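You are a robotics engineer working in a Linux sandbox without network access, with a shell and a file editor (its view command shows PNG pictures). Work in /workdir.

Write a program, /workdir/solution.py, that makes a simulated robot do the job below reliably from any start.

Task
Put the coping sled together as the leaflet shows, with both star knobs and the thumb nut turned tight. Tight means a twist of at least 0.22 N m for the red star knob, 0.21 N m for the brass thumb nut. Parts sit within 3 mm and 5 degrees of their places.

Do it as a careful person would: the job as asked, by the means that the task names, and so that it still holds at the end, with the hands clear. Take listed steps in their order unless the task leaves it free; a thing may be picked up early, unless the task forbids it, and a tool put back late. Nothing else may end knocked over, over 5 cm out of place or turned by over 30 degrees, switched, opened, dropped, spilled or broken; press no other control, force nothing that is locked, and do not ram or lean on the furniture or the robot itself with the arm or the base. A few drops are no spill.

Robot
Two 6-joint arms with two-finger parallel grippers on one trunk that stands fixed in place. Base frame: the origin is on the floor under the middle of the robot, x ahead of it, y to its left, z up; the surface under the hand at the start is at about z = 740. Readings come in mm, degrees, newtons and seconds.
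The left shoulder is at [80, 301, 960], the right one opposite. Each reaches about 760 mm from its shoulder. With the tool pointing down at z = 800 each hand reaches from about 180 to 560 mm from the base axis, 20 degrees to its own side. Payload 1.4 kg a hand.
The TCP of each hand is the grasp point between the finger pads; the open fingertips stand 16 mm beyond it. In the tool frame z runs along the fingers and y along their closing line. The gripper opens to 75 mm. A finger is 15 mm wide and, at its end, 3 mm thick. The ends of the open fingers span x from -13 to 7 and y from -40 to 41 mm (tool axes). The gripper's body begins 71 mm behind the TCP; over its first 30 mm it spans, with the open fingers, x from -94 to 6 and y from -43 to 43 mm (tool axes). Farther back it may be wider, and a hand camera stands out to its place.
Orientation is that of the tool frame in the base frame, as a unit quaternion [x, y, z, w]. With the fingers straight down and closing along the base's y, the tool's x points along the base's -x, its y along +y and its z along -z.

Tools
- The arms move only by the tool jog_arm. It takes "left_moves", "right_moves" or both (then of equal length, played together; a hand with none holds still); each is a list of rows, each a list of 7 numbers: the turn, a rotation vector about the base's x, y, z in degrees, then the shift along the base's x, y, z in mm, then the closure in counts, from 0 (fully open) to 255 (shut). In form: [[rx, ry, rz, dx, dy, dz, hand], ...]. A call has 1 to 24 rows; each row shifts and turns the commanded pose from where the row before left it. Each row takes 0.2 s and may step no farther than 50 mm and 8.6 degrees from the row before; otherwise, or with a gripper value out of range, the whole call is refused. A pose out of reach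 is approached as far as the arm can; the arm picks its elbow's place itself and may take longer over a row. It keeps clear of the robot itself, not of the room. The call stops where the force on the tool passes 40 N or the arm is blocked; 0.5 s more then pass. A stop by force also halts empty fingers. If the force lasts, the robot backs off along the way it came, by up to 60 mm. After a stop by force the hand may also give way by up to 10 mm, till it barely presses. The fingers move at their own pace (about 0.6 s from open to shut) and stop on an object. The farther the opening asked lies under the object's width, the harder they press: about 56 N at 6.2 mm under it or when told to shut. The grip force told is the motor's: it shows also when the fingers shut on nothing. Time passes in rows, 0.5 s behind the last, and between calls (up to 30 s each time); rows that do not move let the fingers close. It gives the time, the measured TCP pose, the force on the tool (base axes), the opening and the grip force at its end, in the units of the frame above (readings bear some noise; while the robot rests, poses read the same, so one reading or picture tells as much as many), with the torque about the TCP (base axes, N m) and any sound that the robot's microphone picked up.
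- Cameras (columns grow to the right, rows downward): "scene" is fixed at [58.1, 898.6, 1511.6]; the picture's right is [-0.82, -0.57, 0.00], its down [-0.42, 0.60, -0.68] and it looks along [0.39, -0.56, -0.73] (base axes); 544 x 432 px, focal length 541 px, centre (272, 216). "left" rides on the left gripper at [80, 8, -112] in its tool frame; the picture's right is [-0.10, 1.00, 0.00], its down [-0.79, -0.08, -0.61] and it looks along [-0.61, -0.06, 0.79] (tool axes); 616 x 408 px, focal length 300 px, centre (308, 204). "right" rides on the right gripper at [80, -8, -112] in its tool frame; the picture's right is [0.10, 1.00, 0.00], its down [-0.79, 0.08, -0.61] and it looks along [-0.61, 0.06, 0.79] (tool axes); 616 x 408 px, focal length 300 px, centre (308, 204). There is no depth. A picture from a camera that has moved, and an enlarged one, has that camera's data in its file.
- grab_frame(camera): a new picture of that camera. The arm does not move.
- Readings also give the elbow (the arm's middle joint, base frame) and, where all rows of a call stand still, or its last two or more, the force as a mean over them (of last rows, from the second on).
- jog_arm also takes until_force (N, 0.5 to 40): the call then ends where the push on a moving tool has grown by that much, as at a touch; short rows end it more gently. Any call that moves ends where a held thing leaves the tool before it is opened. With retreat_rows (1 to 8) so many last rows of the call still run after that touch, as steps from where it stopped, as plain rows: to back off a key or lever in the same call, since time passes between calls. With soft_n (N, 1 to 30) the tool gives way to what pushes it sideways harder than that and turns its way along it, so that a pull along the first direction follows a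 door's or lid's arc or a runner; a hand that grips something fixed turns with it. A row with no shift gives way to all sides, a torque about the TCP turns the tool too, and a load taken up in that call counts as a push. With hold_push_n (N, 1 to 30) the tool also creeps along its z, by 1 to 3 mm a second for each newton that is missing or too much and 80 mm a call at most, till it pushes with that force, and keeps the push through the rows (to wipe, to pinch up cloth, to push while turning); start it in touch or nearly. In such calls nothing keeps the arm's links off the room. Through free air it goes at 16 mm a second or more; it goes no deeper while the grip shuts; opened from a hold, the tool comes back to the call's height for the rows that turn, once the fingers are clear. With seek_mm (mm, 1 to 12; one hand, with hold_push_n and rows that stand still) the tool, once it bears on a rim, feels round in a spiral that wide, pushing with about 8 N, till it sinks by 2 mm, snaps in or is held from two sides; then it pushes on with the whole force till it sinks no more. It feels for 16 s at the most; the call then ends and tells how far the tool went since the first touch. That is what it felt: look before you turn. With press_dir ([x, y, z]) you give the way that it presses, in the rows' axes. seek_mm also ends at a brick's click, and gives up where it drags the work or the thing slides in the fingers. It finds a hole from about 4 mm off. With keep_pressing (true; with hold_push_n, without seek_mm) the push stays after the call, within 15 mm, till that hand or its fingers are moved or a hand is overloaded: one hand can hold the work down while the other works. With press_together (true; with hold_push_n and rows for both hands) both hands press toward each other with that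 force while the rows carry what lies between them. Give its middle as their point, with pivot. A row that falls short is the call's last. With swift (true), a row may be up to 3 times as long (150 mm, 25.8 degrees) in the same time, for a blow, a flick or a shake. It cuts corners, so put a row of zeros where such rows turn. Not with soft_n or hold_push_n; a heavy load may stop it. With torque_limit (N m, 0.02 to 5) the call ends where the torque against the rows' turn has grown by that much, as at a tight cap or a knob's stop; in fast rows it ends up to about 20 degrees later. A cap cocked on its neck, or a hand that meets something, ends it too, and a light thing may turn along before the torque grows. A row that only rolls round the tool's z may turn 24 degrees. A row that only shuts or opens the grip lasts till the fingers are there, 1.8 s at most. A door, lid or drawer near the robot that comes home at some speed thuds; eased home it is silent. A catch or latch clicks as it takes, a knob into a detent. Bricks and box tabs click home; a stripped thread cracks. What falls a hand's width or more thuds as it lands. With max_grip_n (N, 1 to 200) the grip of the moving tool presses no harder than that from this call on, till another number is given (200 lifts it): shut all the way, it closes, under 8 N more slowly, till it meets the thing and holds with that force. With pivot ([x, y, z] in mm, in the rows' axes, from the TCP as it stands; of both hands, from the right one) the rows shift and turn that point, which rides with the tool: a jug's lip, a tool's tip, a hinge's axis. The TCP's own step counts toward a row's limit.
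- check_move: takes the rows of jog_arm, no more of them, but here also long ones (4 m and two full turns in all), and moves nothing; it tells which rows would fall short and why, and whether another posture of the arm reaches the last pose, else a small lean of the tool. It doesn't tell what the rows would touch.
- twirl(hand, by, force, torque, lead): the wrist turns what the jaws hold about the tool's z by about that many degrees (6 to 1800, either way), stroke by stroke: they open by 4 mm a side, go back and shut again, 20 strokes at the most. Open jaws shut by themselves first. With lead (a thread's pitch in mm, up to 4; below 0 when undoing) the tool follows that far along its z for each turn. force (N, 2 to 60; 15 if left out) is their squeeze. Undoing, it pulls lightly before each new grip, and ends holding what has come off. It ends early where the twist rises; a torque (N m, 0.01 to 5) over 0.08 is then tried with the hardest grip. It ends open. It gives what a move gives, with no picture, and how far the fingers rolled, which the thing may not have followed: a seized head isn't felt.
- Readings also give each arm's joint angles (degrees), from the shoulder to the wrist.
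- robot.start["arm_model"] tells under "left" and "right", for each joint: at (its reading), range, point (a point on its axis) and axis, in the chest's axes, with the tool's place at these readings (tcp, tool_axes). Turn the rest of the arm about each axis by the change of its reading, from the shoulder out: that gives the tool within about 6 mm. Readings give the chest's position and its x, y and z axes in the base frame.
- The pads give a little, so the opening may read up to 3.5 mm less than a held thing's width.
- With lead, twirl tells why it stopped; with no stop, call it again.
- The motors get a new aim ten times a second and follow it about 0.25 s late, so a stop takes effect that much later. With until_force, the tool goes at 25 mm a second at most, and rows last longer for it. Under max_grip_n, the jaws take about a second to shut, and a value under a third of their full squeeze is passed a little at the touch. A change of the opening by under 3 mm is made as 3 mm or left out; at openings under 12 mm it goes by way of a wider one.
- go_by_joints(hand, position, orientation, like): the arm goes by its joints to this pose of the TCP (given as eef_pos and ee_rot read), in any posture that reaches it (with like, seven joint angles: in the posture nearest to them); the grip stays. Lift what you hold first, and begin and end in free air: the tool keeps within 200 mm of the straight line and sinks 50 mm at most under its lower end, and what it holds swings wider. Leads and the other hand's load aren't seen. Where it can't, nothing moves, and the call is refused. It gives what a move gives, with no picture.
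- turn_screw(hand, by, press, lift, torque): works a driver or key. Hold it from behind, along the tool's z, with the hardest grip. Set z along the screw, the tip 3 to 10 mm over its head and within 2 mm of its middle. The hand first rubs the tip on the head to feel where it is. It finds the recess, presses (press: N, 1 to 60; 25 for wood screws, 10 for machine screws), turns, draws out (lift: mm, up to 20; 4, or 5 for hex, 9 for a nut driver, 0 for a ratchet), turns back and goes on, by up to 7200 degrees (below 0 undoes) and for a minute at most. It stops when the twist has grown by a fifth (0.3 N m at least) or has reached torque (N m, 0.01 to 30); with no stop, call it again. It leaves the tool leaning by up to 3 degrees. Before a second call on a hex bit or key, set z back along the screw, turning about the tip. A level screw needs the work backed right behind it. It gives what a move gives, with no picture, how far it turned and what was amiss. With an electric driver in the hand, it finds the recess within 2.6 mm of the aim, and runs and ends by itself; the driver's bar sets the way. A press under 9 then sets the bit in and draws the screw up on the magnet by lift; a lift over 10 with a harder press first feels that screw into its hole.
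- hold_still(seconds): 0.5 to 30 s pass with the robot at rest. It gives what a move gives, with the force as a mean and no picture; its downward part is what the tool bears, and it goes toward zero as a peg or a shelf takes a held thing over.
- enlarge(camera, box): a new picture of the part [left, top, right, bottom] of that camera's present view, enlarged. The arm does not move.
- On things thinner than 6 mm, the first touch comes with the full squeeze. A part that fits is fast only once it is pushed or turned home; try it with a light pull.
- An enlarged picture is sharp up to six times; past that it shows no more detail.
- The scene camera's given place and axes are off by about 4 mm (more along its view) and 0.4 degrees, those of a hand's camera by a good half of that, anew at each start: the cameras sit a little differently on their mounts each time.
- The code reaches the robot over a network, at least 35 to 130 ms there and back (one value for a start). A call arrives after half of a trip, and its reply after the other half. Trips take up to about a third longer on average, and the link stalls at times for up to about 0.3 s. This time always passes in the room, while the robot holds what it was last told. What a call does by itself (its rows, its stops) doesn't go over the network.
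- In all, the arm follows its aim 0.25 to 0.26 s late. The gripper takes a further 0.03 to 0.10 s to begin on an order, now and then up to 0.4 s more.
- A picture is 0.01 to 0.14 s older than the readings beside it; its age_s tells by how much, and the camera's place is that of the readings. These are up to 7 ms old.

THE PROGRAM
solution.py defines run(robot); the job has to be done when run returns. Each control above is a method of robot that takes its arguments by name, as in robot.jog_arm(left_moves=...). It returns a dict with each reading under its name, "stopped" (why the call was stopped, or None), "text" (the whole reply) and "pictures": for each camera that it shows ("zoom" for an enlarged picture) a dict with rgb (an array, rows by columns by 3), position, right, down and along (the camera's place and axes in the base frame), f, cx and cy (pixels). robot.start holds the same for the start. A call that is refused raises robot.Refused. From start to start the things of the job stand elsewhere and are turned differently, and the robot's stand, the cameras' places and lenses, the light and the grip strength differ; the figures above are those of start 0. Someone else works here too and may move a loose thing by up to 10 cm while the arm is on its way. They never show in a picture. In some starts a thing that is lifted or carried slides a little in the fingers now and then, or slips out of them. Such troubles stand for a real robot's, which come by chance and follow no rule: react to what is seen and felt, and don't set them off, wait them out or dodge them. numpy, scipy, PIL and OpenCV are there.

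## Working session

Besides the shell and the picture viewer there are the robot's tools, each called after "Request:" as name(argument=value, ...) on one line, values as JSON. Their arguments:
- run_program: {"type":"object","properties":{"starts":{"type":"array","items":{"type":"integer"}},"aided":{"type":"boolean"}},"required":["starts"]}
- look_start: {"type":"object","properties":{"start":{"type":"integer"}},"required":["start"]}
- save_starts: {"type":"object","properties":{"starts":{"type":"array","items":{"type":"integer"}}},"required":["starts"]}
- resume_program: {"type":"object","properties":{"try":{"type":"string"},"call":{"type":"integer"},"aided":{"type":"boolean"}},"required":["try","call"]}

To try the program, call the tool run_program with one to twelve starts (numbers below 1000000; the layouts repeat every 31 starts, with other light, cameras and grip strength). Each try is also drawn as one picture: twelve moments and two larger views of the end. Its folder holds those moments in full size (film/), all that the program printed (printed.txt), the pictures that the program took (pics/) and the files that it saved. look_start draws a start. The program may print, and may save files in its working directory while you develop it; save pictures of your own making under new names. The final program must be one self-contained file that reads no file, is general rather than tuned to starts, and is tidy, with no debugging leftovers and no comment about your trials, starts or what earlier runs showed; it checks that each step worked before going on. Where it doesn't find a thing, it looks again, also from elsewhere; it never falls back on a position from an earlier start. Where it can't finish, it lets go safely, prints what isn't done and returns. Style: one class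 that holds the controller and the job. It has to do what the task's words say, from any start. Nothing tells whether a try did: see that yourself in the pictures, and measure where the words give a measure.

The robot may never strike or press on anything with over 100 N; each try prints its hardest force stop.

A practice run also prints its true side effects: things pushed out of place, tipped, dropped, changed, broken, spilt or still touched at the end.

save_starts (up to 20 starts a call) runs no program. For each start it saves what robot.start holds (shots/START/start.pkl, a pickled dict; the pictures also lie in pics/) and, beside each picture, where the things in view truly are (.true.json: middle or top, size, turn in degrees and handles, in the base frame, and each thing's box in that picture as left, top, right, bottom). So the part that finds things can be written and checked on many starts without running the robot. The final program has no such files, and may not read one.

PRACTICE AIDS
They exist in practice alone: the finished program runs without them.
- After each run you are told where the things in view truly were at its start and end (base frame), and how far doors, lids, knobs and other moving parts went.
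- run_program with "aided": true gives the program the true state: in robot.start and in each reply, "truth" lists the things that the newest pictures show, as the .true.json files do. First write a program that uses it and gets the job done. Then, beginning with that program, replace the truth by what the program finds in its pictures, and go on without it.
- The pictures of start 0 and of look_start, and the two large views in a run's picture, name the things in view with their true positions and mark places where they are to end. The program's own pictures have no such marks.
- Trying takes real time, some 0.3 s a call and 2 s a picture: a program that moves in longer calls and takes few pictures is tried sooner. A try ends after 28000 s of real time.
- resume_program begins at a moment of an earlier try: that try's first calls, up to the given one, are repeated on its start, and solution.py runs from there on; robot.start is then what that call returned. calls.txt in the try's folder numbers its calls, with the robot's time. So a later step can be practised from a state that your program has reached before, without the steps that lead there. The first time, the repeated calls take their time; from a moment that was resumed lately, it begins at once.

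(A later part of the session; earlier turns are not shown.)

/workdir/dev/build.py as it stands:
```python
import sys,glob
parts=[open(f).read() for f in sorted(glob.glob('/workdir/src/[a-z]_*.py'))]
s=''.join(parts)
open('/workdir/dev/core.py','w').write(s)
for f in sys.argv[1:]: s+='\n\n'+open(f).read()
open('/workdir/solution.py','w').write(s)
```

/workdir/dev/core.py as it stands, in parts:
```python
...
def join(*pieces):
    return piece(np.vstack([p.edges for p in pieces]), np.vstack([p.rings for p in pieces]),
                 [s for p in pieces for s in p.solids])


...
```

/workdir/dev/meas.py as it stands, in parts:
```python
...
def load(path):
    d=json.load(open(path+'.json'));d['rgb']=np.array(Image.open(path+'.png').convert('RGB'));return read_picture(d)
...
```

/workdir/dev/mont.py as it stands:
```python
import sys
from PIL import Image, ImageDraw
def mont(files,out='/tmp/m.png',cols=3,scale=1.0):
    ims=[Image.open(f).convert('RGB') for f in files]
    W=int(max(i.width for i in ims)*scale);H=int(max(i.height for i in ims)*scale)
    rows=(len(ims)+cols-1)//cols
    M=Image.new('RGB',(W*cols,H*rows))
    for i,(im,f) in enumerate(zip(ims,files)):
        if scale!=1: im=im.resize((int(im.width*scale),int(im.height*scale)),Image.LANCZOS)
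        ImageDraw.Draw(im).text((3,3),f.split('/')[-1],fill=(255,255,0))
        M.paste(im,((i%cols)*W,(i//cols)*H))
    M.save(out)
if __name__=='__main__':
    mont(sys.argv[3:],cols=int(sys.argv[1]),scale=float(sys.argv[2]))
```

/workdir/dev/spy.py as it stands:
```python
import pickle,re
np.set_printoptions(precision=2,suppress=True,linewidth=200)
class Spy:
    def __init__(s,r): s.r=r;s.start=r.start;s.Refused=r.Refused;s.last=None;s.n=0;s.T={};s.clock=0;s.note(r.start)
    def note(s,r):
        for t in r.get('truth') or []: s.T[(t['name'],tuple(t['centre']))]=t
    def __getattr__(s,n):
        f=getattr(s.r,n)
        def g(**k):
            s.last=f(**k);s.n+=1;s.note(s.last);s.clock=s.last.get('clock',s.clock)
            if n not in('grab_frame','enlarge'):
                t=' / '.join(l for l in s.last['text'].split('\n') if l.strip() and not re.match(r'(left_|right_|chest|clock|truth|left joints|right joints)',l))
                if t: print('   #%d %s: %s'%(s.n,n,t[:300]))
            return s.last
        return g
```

```bash
cd /workdir; python3 dev/mont.py 4 0.72 $(ls runs/012_start9/pics/*.png | grep -v 000_ | grep -v zoom)
```

```text
(no output)
```

View /tmp/m.png

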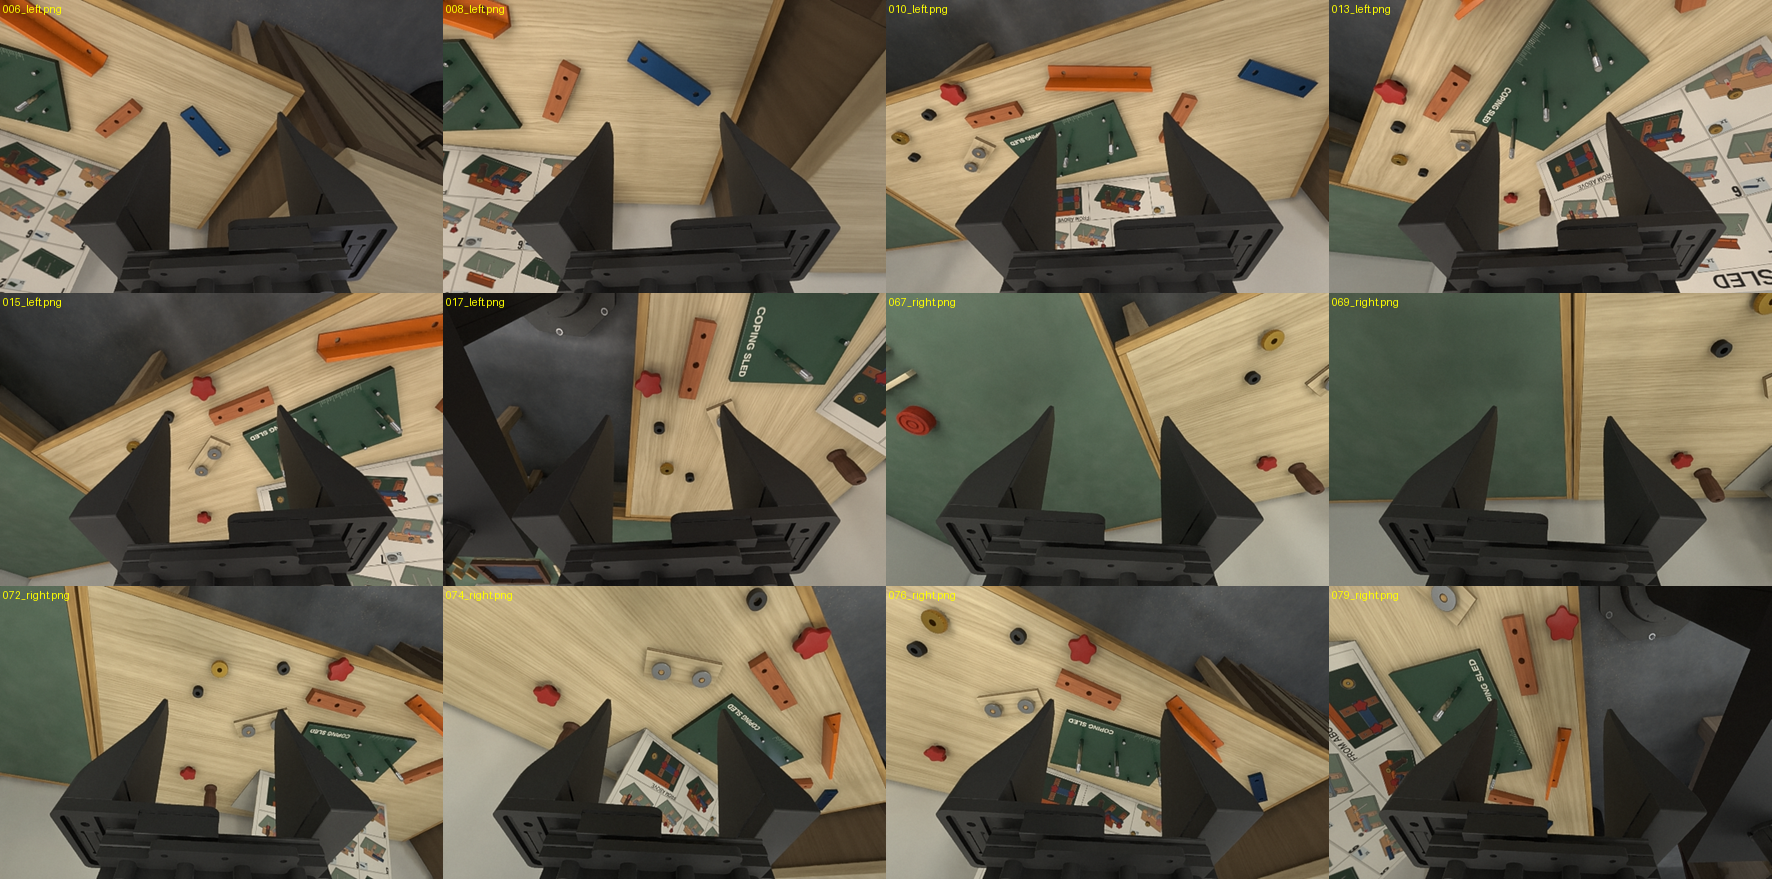

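```bash
cd /workdir; sed -i 's/^FINE=1/FINE=0/' dev/t12.py; python3 dev/build.py dev/spy.py dev/t12.py
```

```text
(no output)
```

Request:
run_program(starts=[0,2,3,5,6,8,10,11,13,15])

```text
start 0: the program ran to its end; ended at 38 s after 31 calls; force stops 0; side effects: none; picture: runs/013_start0/film.png
truly, at the start (base frame, mm): green sled base middle [435.0, 268.0, 787.0], turned -92.0 degrees; cherry fence block middle [485.0, 508.0, 749.0], turned -10.0 degrees; black spacer middle [454.0, -141.0, 747.0], turned 162.0 degrees; thick steel washer middle [412.0, 23.0, 759.0], turned -86.0 degrees; cherry fence block middle [351.0, 458.0, 749.0], turned -98.0 degrees; black spacer middle [376.0, 94.0, 747.0], turned 131.0 degrees; thick steel washer middle [417.0, -37.0, 759.0], turned -86.0 degrees; blue clamp bar middle [371.0, 634.0, 745.0], turned -143.0 degrees; walnut grip middle [292.0, 158.0, 775.0], turned 109.0 degrees; orange chip guard middle [623.0, 531.0, 761.0], turned -170.0 degrees; red star knob middle [317.0, 285.0, 752.0], turned -7.0 degrees; red star knob middle [490.0, 84.0, 752.0], turned 45.0 degrees; leaflet middle [665.0, 239.0, 873.0], turned -88.0 degrees; peg board middle [414.0, -7.0, 751.0], turned -86.0 degrees
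truly, at the end (base frame, mm): green sled base middle [435.0, 268.0, 787.0], turned -92.0 degrees; cherry fence block middle [485.0, 508.0, 749.0], turned -10.0 degrees; black spacer middle [454.0, -141.0, 747.0], turned 162.0 degrees; thick steel washer middle [412.0, 23.0, 759.0], turned -86.0 degrees; cherry fence block middle [351.0, 458.0, 749.0], turned -98.0 degrees; black spacer middle [376.0, 94.0, 747.0], turned 131.0 degrees; thick steel washer middle [417.0, -37.0, 759.0], turned -86.0 degrees; blue clamp bar middle [371.0, 634.0, 745.0], turned -143.0 degrees; walnut grip middle [292.0, 158.0, 775.0], turned 109.0 degrees; orange chip guard middle [623.0, 531.0, 761.0], turned -170.0 degrees; red star knob middle [490.0, 84.0, 752.0], turned 45.0 degrees; brass thumb nut middle [677.0, -15.0, 748.0], turned 57.0 degrees; red rosette middle [215.0, -710.0, 753.0], turned 180.0 degrees; notched maple strip middle [145.0, -730.0, 749.0], turned -90.0 degrees; notched maple strip middle [100.0, -730.0, 749.0], turned -90.0 degrees; notched maple strip middle [55.0, -730.0, 749.0], turned -89.0 degrees

start 2: the program ran to its end; ended at 41 s after 31 calls; force stops 0; side effects: none; picture: runs/013_start2/film.png
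truly, at the start (base frame, mm): green sled base middle [582.0, 43.0, 787.0], turned -79.0 degrees; cherry fence block middle [668.0, 374.0, 749.0], turned -47.0 degrees; black spacer middle [419.0, -274.0, 747.0], turned -130.0 degrees; thick steel washer middle [450.0, -156.0, 759.0], turned -89.0 degrees; cherry fence block middle [379.0, 93.0, 749.0], turned 166.0 degrees; black spacer middle [446.0, -43.0, 747.0], turned 153.0 degrees; thick steel washer middle [451.0, -216.0, 759.0], turned -89.0 degrees; blue clamp bar middle [500.0, 464.0, 745.0], turned -134.0 degrees; walnut grip middle [518.0, -156.0, 775.0], turned -171.0 degrees; orange chip guard middle [482.0, 274.0, 761.0], turned -15.0 degrees; red star knob middle [676.0, -292.0, 752.0], turned -139.0 degrees; red star knob middle [379.0, -165.0, 752.0], turned 162.0 degrees; brass thumb nut middle [634.0, -140.0, 748.0], turned -100.0 degrees; peg board middle [450.0, -186.0, 751.0], turned -89.0 degrees
truly, at the end (base frame, mm): green sled base middle [582.0, 43.0, 787.0], turned -79.0 degrees; cherry fence block middle [668.0, 374.0, 749.0], turned -47.0 degrees; black spacer middle [419.0, -274.0, 747.0], turned -130.0 degrees; thick steel washer middle [450.0, -156.0, 759.0], turned -89.0 degrees; cherry fence block middle [379.0, 93.0, 749.0], turned 166.0 degrees; black spacer middle [446.0, -43.0, 747.0], turned 153.0 degrees; thick steel washer middle [451.0, -216.0, 759.0], turned -89.0 degrees; blue clamp bar middle [500.0, 464.0, 745.0], turned -134.0 degrees; walnut grip middle [518.0, -156.0, 775.0], turned -171.0 degrees; orange chip guard middle [482.0, 274.0, 761.0], turned -15.0 degrees; red star knob middle [676.0, -292.0, 752.0], turned -139.0 degrees; red star knob middle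 [379.0, -165.0, 752.0], turned 162.0 degrees; peg board middle [450.0, -186.0, 751.0], turned -89.0 degrees

start 3: the program ran to its end; ended at 43 s after 31 calls; force stops 0; side effects: none; picture: runs/013_start3/film.png
truly, at the start (base frame, mm): green sled base middle [453.0, 33.0, 787.0], turned 83.0 degrees; cherry fence block middle [358.0, 224.0, 749.0], turned 110.0 degrees; black spacer middle [388.0, -132.0, 747.0], turned 83.0 degrees; thick steel washer middle [409.0, -190.0, 759.0], turned -96.0 degrees; cherry fence block middle [305.0, 315.0, 749.0], turned 104.0 degrees; black spacer middle [298.0, 159.0, 747.0], turned 102.0 degrees; thick steel washer middle [402.0, -250.0, 759.0], turned -96.0 degrees; blue clamp bar middle [362.0, 458.0, 745.0], turned -165.0 degrees; walnut grip middle [358.0, -370.0, 775.0], turned 169.0 degrees; orange chip guard middle [622.0, 314.0, 761.0], turned 13.0 degrees; red star knob middle [296.0, -90.0, 752.0], turned -29.0 degrees; red star knob middle [482.0, -185.0, 752.0], turned 24.0 degrees; brass thumb nut middle [323.0, -264.0, 748.0], turned 122.0 degrees; peg board middle [406.0, -220.0, 751.0], turned -96.0 degrees; leaflet middle [657.0, 2.0, 873.0], turned -91.0 degrees
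truly, at the end (base frame, mm): green sled base middle [453.0, 33.0, 787.0], turned 83.0 degrees; cherry fence block middle [358.0, 224.0, 749.0], turned 110.0 degrees; black spacer middle [388.0, -132.0, 747.0], turned 83.0 degrees; thick steel washer middle [409.0, -190.0, 759.0], turned -96.0 degrees; cherry fence block middle [305.0, 315.0, 749.0], turned 104.0 degrees; black spacer middle [298.0, 159.0, 747.0], turned 102.0 degrees; thick steel washer middle [402.0, -250.0, 759.0], turned -96.0 degrees; blue clamp bar middle [362.0, 458.0, 745.0], turned -165.0 degrees; walnut grip middle [358.0, -370.0, 775.0], turned 169.0 degrees; orange chip guard middle [622.0, 314.0, 761.0], turned 13.0 degrees; red star knob middle [296.0, -90.0, 752.0], turned -29.0 degrees; red star knob middle [482.0, -185.0, 752.0], turned 24.0 degrees; brass thumb nut middle [323.0, -264.0, 748.0], turned 122.0 degrees; peg board middle [406.0, -220.0, 751.0], turned -96.0 degrees

start 5: the program ran to its end; ended at 39 s after 31 calls; force stops 0; side effects: none; picture: runs/013_start5/film.png
truly, at the start (base frame, mm): green sled base middle [386.0, 147.0, 787.0], turned -172.0 degrees; cherry fence block middle [455.0, 338.0, 749.0], turned 37.0 degrees; black spacer middle [447.0, -207.0, 747.0], turned -23.0 degrees; thick steel washer middle [282.0, -3.0, 759.0], turned -89.0 degrees; cherry fence block middle [291.0, 276.0, 749.0], turned -97.0 degrees; black spacer middle [368.0, -74.0, 747.0], turned -124.0 degrees; thick steel washer middle [282.0, -63.0, 759.0], turned -89.0 degrees; blue clamp bar middle [393.0, 487.0, 745.0], turned -60.0 degrees; walnut grip middle [250.0, -276.0, 775.0], turned -80.0 degrees; orange chip guard middle [268.0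, 454.0, 761.0], turned -95.0 degrees; red star knob middle [420.0, -64.0, 752.0], turned -91.0 degrees; red star knob middle [436.0, -362.0, 752.0], turned -172.0 degrees; brass thumb nut middle [519.0, -230.0, 748.0], turned 179.0 degrees; peg board middle [282.0, -33.0, 751.0], turned -89.0 degrees; leaflet middle [644.0, 84.0, 873.0], turned -90.0 degrees
truly, at the end (base frame, mm): green sled base middle [386.0, 147.0, 787.0], turned -172.0 degrees; cherry fence block middle [455.0, 338.0, 749.0], turned 37.0 degrees; black spacer middle [447.0, -207.0, 747.0], turned -23.0 degrees; thick steel washer middle [282.0, -3.0, 759.0], turned -89.0 degrees; cherry fence block middle [291.0, 276.0, 749.0], turned -97.0 degrees; black spacer middle [368.0, -74.0, 747.0], turned -124.0 degrees; thick steel washer middle [282.0, -63.0, 759.0], turned -89.0 degrees; blue clamp bar middle [393.0, 487.0, 745.0], turned -60.0 degrees; walnut grip middle [250.0, -276.0, 775.0], turned -80.0 degrees; orange chip guard middle [268.0, 454.0, 761.0], turned -95.0 degrees; red star knob middle [420.0, -64.0, 752.0], turned -91.0 degrees; red star knob middle [436.0, -362.0, 752.0], turned -172.0 degrees; brass thumb nut middle [519.0, -230.0, 748.0], turned 179.0 degrees; red rosette middle [165.0, -860.0, 753.0], turned 180.0 degrees

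start 6: the program ran to its end; ended at 38 s after 31 calls; force stops 0; side effects: none; picture: runs/013_start6/film.png
truly, at the start (base frame, mm): green sled base middle [560.0, 114.0, 787.0], turned -86.0 degrees; cherry fence block middle [428.0, 308.0, 749.0], turned -77.0 degrees; black spacer middle [379.0, -225.0, 747.0], turned 140.0 degrees; thick steel washer middle [495.0, -64.0, 759.0], turned -97.0 degrees; cherry fence block middle [452.0, 390.0, 749.0], turned -94.0 degrees; black spacer middle [376.0, 12.0, 747.0], turned 171.0 degrees; thick steel washer middle [488.0, -123.0, 759.0], turned -97.0 degrees; blue clamp bar middle [426.0, 493.0, 745.0], turned 75.0 degrees; walnut grip middle [506.0, -252.0, 775.0], turned -9.0 degrees; orange chip guard middle [620.0, 375.0, 761.0], turned -118.0 degrees; red star knob middle [384.0, -304.0, 752.0], turned 92.0 degrees; red star knob middle [443.0, -231.0, 752.0], turned 172.0 degrees; brass thumb nut middle [647.0, -112.0, 748.0], turned 39.0 degrees; peg board middle [491.0, -93.0, 751.0], turned -97.0 degrees; red rosette middle [315.0, -810.0, 753.0], turned -180.0 degrees
truly, at the end (base frame, mm): green sled base middle [560.0, 114.0, 787.0], turned -86.0 degrees; cherry fence block middle [428.0, 308.0, 749.0], turned -77.0 degrees; black spacer middle [379.0, -225.0, 747.0], turned 140.0 degrees; thick steel washer middle [495.0, -64.0, 759.0], turned -97.0 degrees; cherry fence block middle [452.0, 390.0, 749.0], turned -94.0 degrees; black spacer middle [376.0, 12.0, 747.0], turned 171.0 degrees; thick steel washer middle [488.0, -123.0, 759.0], turned -97.0 degrees; blue clamp bar middle [426.0, 493.0, 745.0], turned 75.0 degrees; walnut grip middle [506.0, -252.0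, 775.0], turned -9.0 degrees; orange chip guard middle [620.0, 375.0, 761.0], turned -118.0 degrees; red star knob middle [384.0, -304.0, 752.0], turned 92.0 degrees; red star knob middle [443.0, -231.0, 752.0], turned 172.0 degrees; brass thumb nut middle [647.0, -112.0, 748.0], turned 39.0 degrees; red rosette middle [315.0, -810.0, 753.0], turned -180.0 degrees; notched maple strip middle [245.0, -830.0, 749.0], turned -90.0 degrees; notched maple strip middle [200.0, -830.0, 749.0], turned -90.0 degrees

start 8: the program ran to its end; ended at 40 s after 31 calls; force stops 0; side effects: none; picture: runs/013_start8/film.png
truly, at the start (base frame, mm): green sled base middle [489.0, 16.0, 787.0], turned -97.0 degrees; cherry fence block middle [429.0, 220.0, 749.0], turned -88.0 degrees; black spacer middle [292.0, 123.0, 747.0], turned 54.0 degrees; thick steel washer middle [496.0, -165.0, 759.0], turned -67.0 degrees; cherry fence block middle [317.0, 273.0, 749.0], turned -92.0 degrees; black spacer middle [441.0, -361.0, 747.0], turned 107.0 degrees; thick steel washer middle [519.0, -220.0, 759.0], turned -67.0 degrees; blue clamp bar middle [370.0, 453.0, 745.0], turned -85.0 degrees; walnut grip middle [379.0, -215.0, 775.0], turned 77.0 degrees; orange chip guard middle [499.0, 400.0, 761.0], turned -123.0 degrees; red star knob middle [663.0, -236.0, 752.0], turned 83.0 degrees; red star knob middle [506.0, -428.0, 752.0], turned 160.0 degrees; brass thumb nut middle [323.0, -167.0, 748.0], turned -170.0 degrees; peg board middle [508.0, -193.0, 751.0], turned -67.0 degrees
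truly, at the end (base frame, mm): green sled base middle [489.0, 16.0, 787.0], turned -97.0 degrees; cherry fence block middle [429.0, 220.0, 749.0], turned -88.0 degrees; black spacer middle [292.0, 123.0, 747.0], turned 54.0 degrees; thick steel washer middle [496.0, -165.0, 759.0], turned -67.0 degrees; cherry fence block middle [317.0, 273.0, 749.0], turned -92.0 degrees; black spacer middle [441.0, -361.0, 747.0], turned 107.0 degrees; thick steel washer middle [519.0, -220.0, 759.0], turned -67.0 degrees; blue clamp bar middle [370.0, 453.0, 745.0], turned -85.0 degrees; walnut grip middle [379.0, -215.0, 775.0], turned 77.0 degrees; orange chip guard middle [499.0, 400.0, 761.0], turned -123.0 degrees; red star knob middle [663.0, -236.0, 752.0], turned 83.0 degrees; red star knob middle [506.0, -428.0, 752.0], turned 160.0 degrees; peg board middle [508.0, -193.0, 751.0], turned -67.0 degrees

start 10: the program ran to its end; ended at 42 s after 31 calls; force stops 0; side effects: none; picture: runs/013_start10/film.png
truly, at the start (base frame, mm): green sled base middle [487.0, -39.0, 787.0], turned -95.0 degrees; cherry fence block middle [314.0, 161.0, 749.0], turned 17.0 degrees; black spacer middle [370.0, -96.0, 747.0], turned 67.0 degrees; thick steel washer middle [422.0, -267.0, 759.0], turned -95.0 degrees; cherry fence block middle [436.0, 197.0, 749.0], turned -172.0 degrees; black spacer middle [311.0, -451.0, 747.0], turned 159.0 degrees; thick steel washer middle [417.0, -327.0, 759.0], turned -95.0 degrees; blue clamp bar middle [344.0, 365.0, 745.0], turned -46.0 degrees; walnut grip middle [301.0, -215.0, 775.0], turned 65.0 degrees; orange chip guard middle [510.0, 240.0, 761.0], turned -97.0 degrees; red star knob middle [358.0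, 43.0, 752.0], turned 86.0 degrees; red star knob middle [495.0, -464.0, 752.0], turned -98.0 degrees; brass thumb nut middle [521.0, -212.0, 748.0], turned 18.0 degrees; peg board middle [419.0, -297.0, 751.0], turned -95.0 degrees
truly, at the end (base frame, mm): green sled base middle [487.0, -39.0, 787.0], turned -95.0 degrees; cherry fence block middle [314.0, 161.0, 749.0], turned 17.0 degrees; black spacer middle [370.0, -96.0, 747.0], turned 67.0 degrees; thick steel washer middle [422.0, -267.0, 759.0], turned -95.0 degrees; cherry fence block middle [436.0, 197.0, 749.0], turned -172.0 degrees; black spacer middle [311.0, -451.0, 747.0], turned 159.0 degrees; thick steel washer middle [417.0, -327.0, 759.0], turned -95.0 degrees; blue clamp bar middle [344.0, 365.0, 745.0], turned -46.0 degrees; walnut grip middle [301.0, -215.0, 775.0], turned 65.0 degrees; orange chip guard middle [510.0, 240.0, 761.0], turned -97.0 degrees; red star knob middle [358.0, 43.0, 752.0], turned 86.0 degrees; red star knob middle [495.0, -464.0, 752.0], turned -98.0 degrees; brass thumb nut middle [521.0, -212.0, 748.0], turned 18.0 degrees; peg board middle [419.0, -297.0, 751.0], turned -95.0 degrees

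start 11: the program ran to its end; ended at 41 s after 31 calls; force stops 0; side effects: none; picture: runs/013_start11/film.png
truly, at the start (base frame, mm): green sled base middle [497.0, 154.0, 787.0], turned -88.0 degrees; cherry fence block middle [515.0, 334.0, 749.0], turned -69.0 degrees; black spacer middle [474.0, -265.0, 747.0], turned -3.0 degrees; thick steel washer middle [535.0, -59.0, 759.0], turned -119.0 degrees; cherry fence block middle [363.0, 330.0, 749.0], turned -29.0 degrees; black spacer middle [694.0, -116.0, 747.0], turned -81.0 degrees; thick steel washer middle [506.0, -112.0, 759.0], turned -119.0 degrees; blue clamp bar middle [431.0, 531.0, 745.0], turned 104.0 degrees; walnut grip middle [537.0, -279.0, 775.0], turned 17.0 degrees; orange chip guard middle [503.0, 516.0, 761.0], turned -97.0 degrees; red star knob middle [389.0, -148.0, 752.0], turned -174.0 degrees; red star knob middle [364.0, 66.0, 752.0], turned -64.0 degrees; brass thumb nut middle [622.0, -71.0, 748.0], turned 24.0 degrees; red rosette middle [265.0, -760.0, 753.0], turned 180.0 degrees; leaflet middle [721.0, 176.0, 873.0], turned -91.0 degrees
truly, at the end (base frame, mm): green sled base middle [497.0, 154.0, 787.0], turned -88.0 degrees; cherry fence block middle [515.0, 334.0, 749.0], turned -69.0 degrees; black spacer middle [474.0, -265.0, 747.0], turned -3.0 degrees; thick steel washer middle [535.0, -59.0, 759.0], turned -119.0 degrees; cherry fence block middle [363.0, 330.0, 749.0], turned -29.0 degrees; black spacer middle [694.0, -116.0, 747.0], turned -81.0 degrees; thick steel washer middle [506.0, -112.0, 759.0], turned -119.0 degrees; blue clamp bar middle [431.0, 531.0, 745.0], turned 104.0 degrees; walnut grip middle [537.0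, -279.0, 775.0], turned 17.0 degrees; orange chip guard middle [503.0, 516.0, 761.0], turned -97.0 degrees; red star knob middle [389.0, -148.0, 752.0], turned -174.0 degrees; red star knob middle [364.0, 66.0, 752.0], turned -64.0 degrees; brass thumb nut middle [622.0, -71.0, 748.0], turned 24.0 degrees; red rosette middle [265.0, -760.0, 753.0], turned 180.0 degrees; notched maple strip middle [195.0, -780.0, 749.0], turned -90.0 degrees; notched maple strip middle [150.0, -780.0, 749.0], turned -90.0 degrees

start 13: the program ran to its end; ended at 41 s after 31 calls; force stops 0; side effects: none; picture: runs/013_start13/film.png
truly, at the start (base frame, mm): green sled base middle [508.0, 41.0, 787.0], turned -88.0 degrees; cherry fence block middle [545.0, 237.0, 749.0], turned -80.0 degrees; black spacer middle [622.0, 87.0, 747.0], turned 161.0 degrees; thick steel washer middle [508.0, -207.0, 759.0], turned -95.0 degrees; cherry fence block middle [708.0, 370.0, 749.0], turned 148.0 degrees; thick steel washer middle [503.0, -267.0, 759.0], turned -95.0 degrees; blue clamp bar middle [474.0, 439.0, 745.0], turned -46.0 degrees; walnut grip middle [470.0, -140.0, 775.0], turned 169.0 degrees; orange chip guard middle [390.0, 233.0, 761.0], turned -84.0 degrees; red star knob middle [617.0, -247.0, 752.0], turned 167.0 degrees; red star knob middle [648.0, -328.0, 752.0], turned 111.0 degrees; brass thumb nut middle [601.0, -178.0, 748.0], turned 175.0 degrees; peg board middle [505.0, -237.0, 751.0], turned -95.0 degrees
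truly, at the end (base frame, mm): green sled base middle [508.0, 41.0, 787.0], turned -88.0 degrees; cherry fence block middle [545.0, 237.0, 749.0], turned -80.0 degrees; black spacer middle [622.0, 87.0, 747.0], turned 161.0 degrees; thick steel washer middle [508.0, -207.0, 759.0], turned -95.0 degrees; cherry fence block middle [708.0, 370.0, 749.0], turned 148.0 degrees; black spacer middle [438.0, -311.0, 747.0], turned 93.0 degrees; thick steel washer middle [503.0, -267.0, 759.0], turned -95.0 degrees; blue clamp bar middle [474.0, 439.0, 745.0], turned -46.0 degrees; walnut grip middle [470.0, -140.0, 775.0], turned 169.0 degrees; orange chip guard middle [390.0, 233.0, 761.0], turned -84.0 degrees; red star knob middle [617.0, -247.0, 752.0], turned 167.0 degrees; red star knob middle [648.0, -328.0, 752.0], turned 111.0 degrees; brass thumb nut middle [601.0, -178.0, 748.0], turned 175.0 degrees; peg board middle [505.0, -237.0, 751.0], turned -95.0 degrees

start 15: the program ran to its end; ended at 38 s after 31 calls; force stops 0; side effects: none; picture: runs/013_start15/film.png
truly, at the start (base frame, mm): green sled base middle [456.0, 262.0, 787.0], turned -81.0 degrees; cherry fence block middle [302.0, 207.0, 749.0], turned 24.0 degrees; black spacer middle [334.0, -30.0, 747.0], turned 47.0 degrees; thick steel washer middle [535.0, 62.0, 759.0], turned -86.0 degrees; cherry fence block middle [350.0, 485.0, 749.0], turned 111.0 degrees; black spacer middle [462.0, 95.0, 747.0], turned -161.0 degrees; thick steel washer middle [539.0, 2.0, 759.0], turned -86.0 degrees; blue clamp bar middle [373.0, 625.0, 745.0], turned 72.0 degrees; walnut grip middle [272.0, 109.0, 775.0], turned -17.0 degrees; orange chip guard middle [537.0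, 514.0, 761.0], turned -9.0 degrees; red star knob middle [463.0, 31.0, 752.0], turned -53.0 degrees; red star knob middle [689.0, -65.0, 752.0], turned -67.0 degrees; brass thumb nut middle [461.0, -60.0, 748.0], turned 143.0 degrees; leaflet middle [683.0, 224.0, 873.0], turned -89.0 degrees; peg board middle [537.0, 32.0, 751.0], turned -86.0 degrees
truly, at the end (base frame, mm): green sled base middle [456.0, 262.0, 787.0], turned -81.0 degrees; cherry fence block middle [302.0, 207.0, 749.0], turned 24.0 degrees; black spacer middle [334.0, -30.0, 747.0], turned 47.0 degrees; thick steel washer middle [535.0, 62.0, 759.0], turned -86.0 degrees; cherry fence block middle [350.0, 485.0, 749.0], turned 111.0 degrees; black spacer middle [462.0, 95.0, 747.0], turned -161.0 degrees; thick steel washer middle [539.0, 2.0, 759.0], turned -86.0 degrees; blue clamp bar middle [373.0, 625.0, 745.0], turned 72.0 degrees; walnut grip middle [272.0, 109.0, 775.0], turned -17.0 degrees; orange chip guard middle [537.0, 514.0, 761.0], turned -9.0 degrees; red star knob middle [463.0, 31.0, 752.0], turned -53.0 degrees; red star knob middle [689.0, -65.0, 752.0], turned -67.0 degrees; brass thumb nut middle [461.0, -60.0, 748.0], turned 143.0 degrees; red rosette middle [215.0, -710.0, 753.0], turned 180.0 degrees; notched maple strip middle [145.0, -730.0, 749.0], turned -90.0 degrees; notched maple strip middle [100.0, -730.0, 749.0], turned -90.0 degrees
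```

```bash
cd /workdir; ls runs; df -h /workdir | tail -1
```

```text
002_start3
003_start0
004_start0
005_start3
006_start12
006_start3
007_start12
008_start3
009_start12
010_start1
010_start9
011_start1
012_start1
012_start9
013_start0
013_start10
013_start11
013_start13
013_start15
013_start2
013_start3
013_start5
013_start6
013_start8
/dev/vda        252G  1.9G   80G   3% /
```

```bash
cd /workdir/dev; cat > data.py <<'E'
import pickle,glob
import numpy as np
np.set_printoptions(precision=2,suppress=True,linewidth=200)
RUNS={int(f.split('start')[1].split('/')[0]):f for f in sorted(glob.glob('/workdir/runs/01[23]_start*/log.pkl'))}
def survey(s): return pickle.load(open(RUNS[s],'rb'))
E
python3 - <<'E'
from data import *
for s in (0,2,5,9,11,13):
    T,log,M,_=survey(s)
    for h in ('left','right'):
        o=[]
        for e in log:
            if e['h']!=h: continue
            c=e['pic']['rgb'].reshape(-1,3).astype(float)+1
            a=c[:,0]/c[:,1];b=c[:,1]/c[:,2];m=(a>1.0)&(a<1.35)&(b>1.12)&(b<1.55)&(c[:,1]>90)
            w=np.median(c[m],0);o.append('%.2f:%3d,%.2f,%.2f'%(m.mean(),w[1],w[0]/w[1],w[1]/w[2]))
        print(s,h[0],' '.join(o))
E
```

```text
0 l 0.30:129,1.05,1.21 0.33:135,1.05,1.21 0.38:147,1.05,1.23 0.29:134,1.06,1.22 0.36:130,1.05,1.23 0.35:131,1.05,1.22 0.75:120,1.06,1.22
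0 r 0.18:123,1.09,1.22 0.16:131,1.09,1.22 0.36:146,1.09,1.21 0.46:140,1.09,1.22 0.48:130,1.08,1.23 0.36:138,1.09,1.21 0.63:123,1.11,1.22
2 l 0.31:180,1.14,1.31 0.48:148,1.14,1.30 0.38:173,1.14,1.32 0.38:184,1.14,1.31 0.30:182,1.15,1.32 0.19:176,1.14,1.32 0.45:159,1.14,1.32
2 r 0.27:192,1.18,1.33 0.35:180,1.18,1.34 0.38:176,1.19,1.34 0.50:165,1.18,1.33 0.36:172,1.18,1.33 0.23:166,1.17,1.33 0.42:168,1.18,1.35
5 l 0.37:120,1.15,1.25 0.34:121,1.14,1.29 0.46:130,1.14,1.29 0.26:143,1.15,1.30 0.37:135,1.14,1.30 0.28:130,1.15,1.29 0.74:128,1.16,1.28
5 r 0.24:139,1.10,1.28 0.22:138,1.10,1.27 0.38:141,1.10,1.26 0.40:131,1.10,1.27 0.46:143,1.09,1.28 0.26:138,1.10,1.27 0.40:139,1.10,1.25
9 l 0.30:151,1.15,1.30 0.42:151,1.14,1.30 0.39:162,1.14,1.32 0.29:168,1.15,1.31 0.26:168,1.15,1.32 0.23:157,1.15,1.31 0.46:179,1.15,1.33
9 r 0.24:173,1.11,1.32 0.28:153,1.12,1.33 0.34:166,1.11,1.33 0.48:165,1.11,1.33 0.34:166,1.11,1.33 0.22:145,1.12,1.32 0.31:127,1.13,1.35
11 l 0.33:126,1.13,1.31 0.37:144,1.13,1.31 0.40:145,1.12,1.33 0.27:158,1.12,1.34 0.30:160,1.12,1.33 0.28:144,1.13,1.32 0.64:136,1.13,1.33
11 r 0.21:145,1.08,1.33 0.19:156,1.09,1.32 0.32:153,1.08,1.32 0.46:158,1.09,1.33 0.42:146,1.09,1.33 0.27:164,1.09,1.32 0.39:133,1.10,1.32
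13 l 0.25:143,1.12,1.25 0.43:131,1.11,1.26 0.36:134,1.11,1.26 0.37:146,1.11,1.26 0.29:134,1.11,1.26 0.21:160,1.10,1.26 0.33:149,1.10,1.26
13 r 0.25:176,1.10,1.29 0.30:157,1.10,1.31 0.36:154,1.10,1.31 0.42:152,1.10,1.31 0.32:158,1.10,1.30 0.21:136,1.10,1.30 0.26:143,1.10,1.30
```

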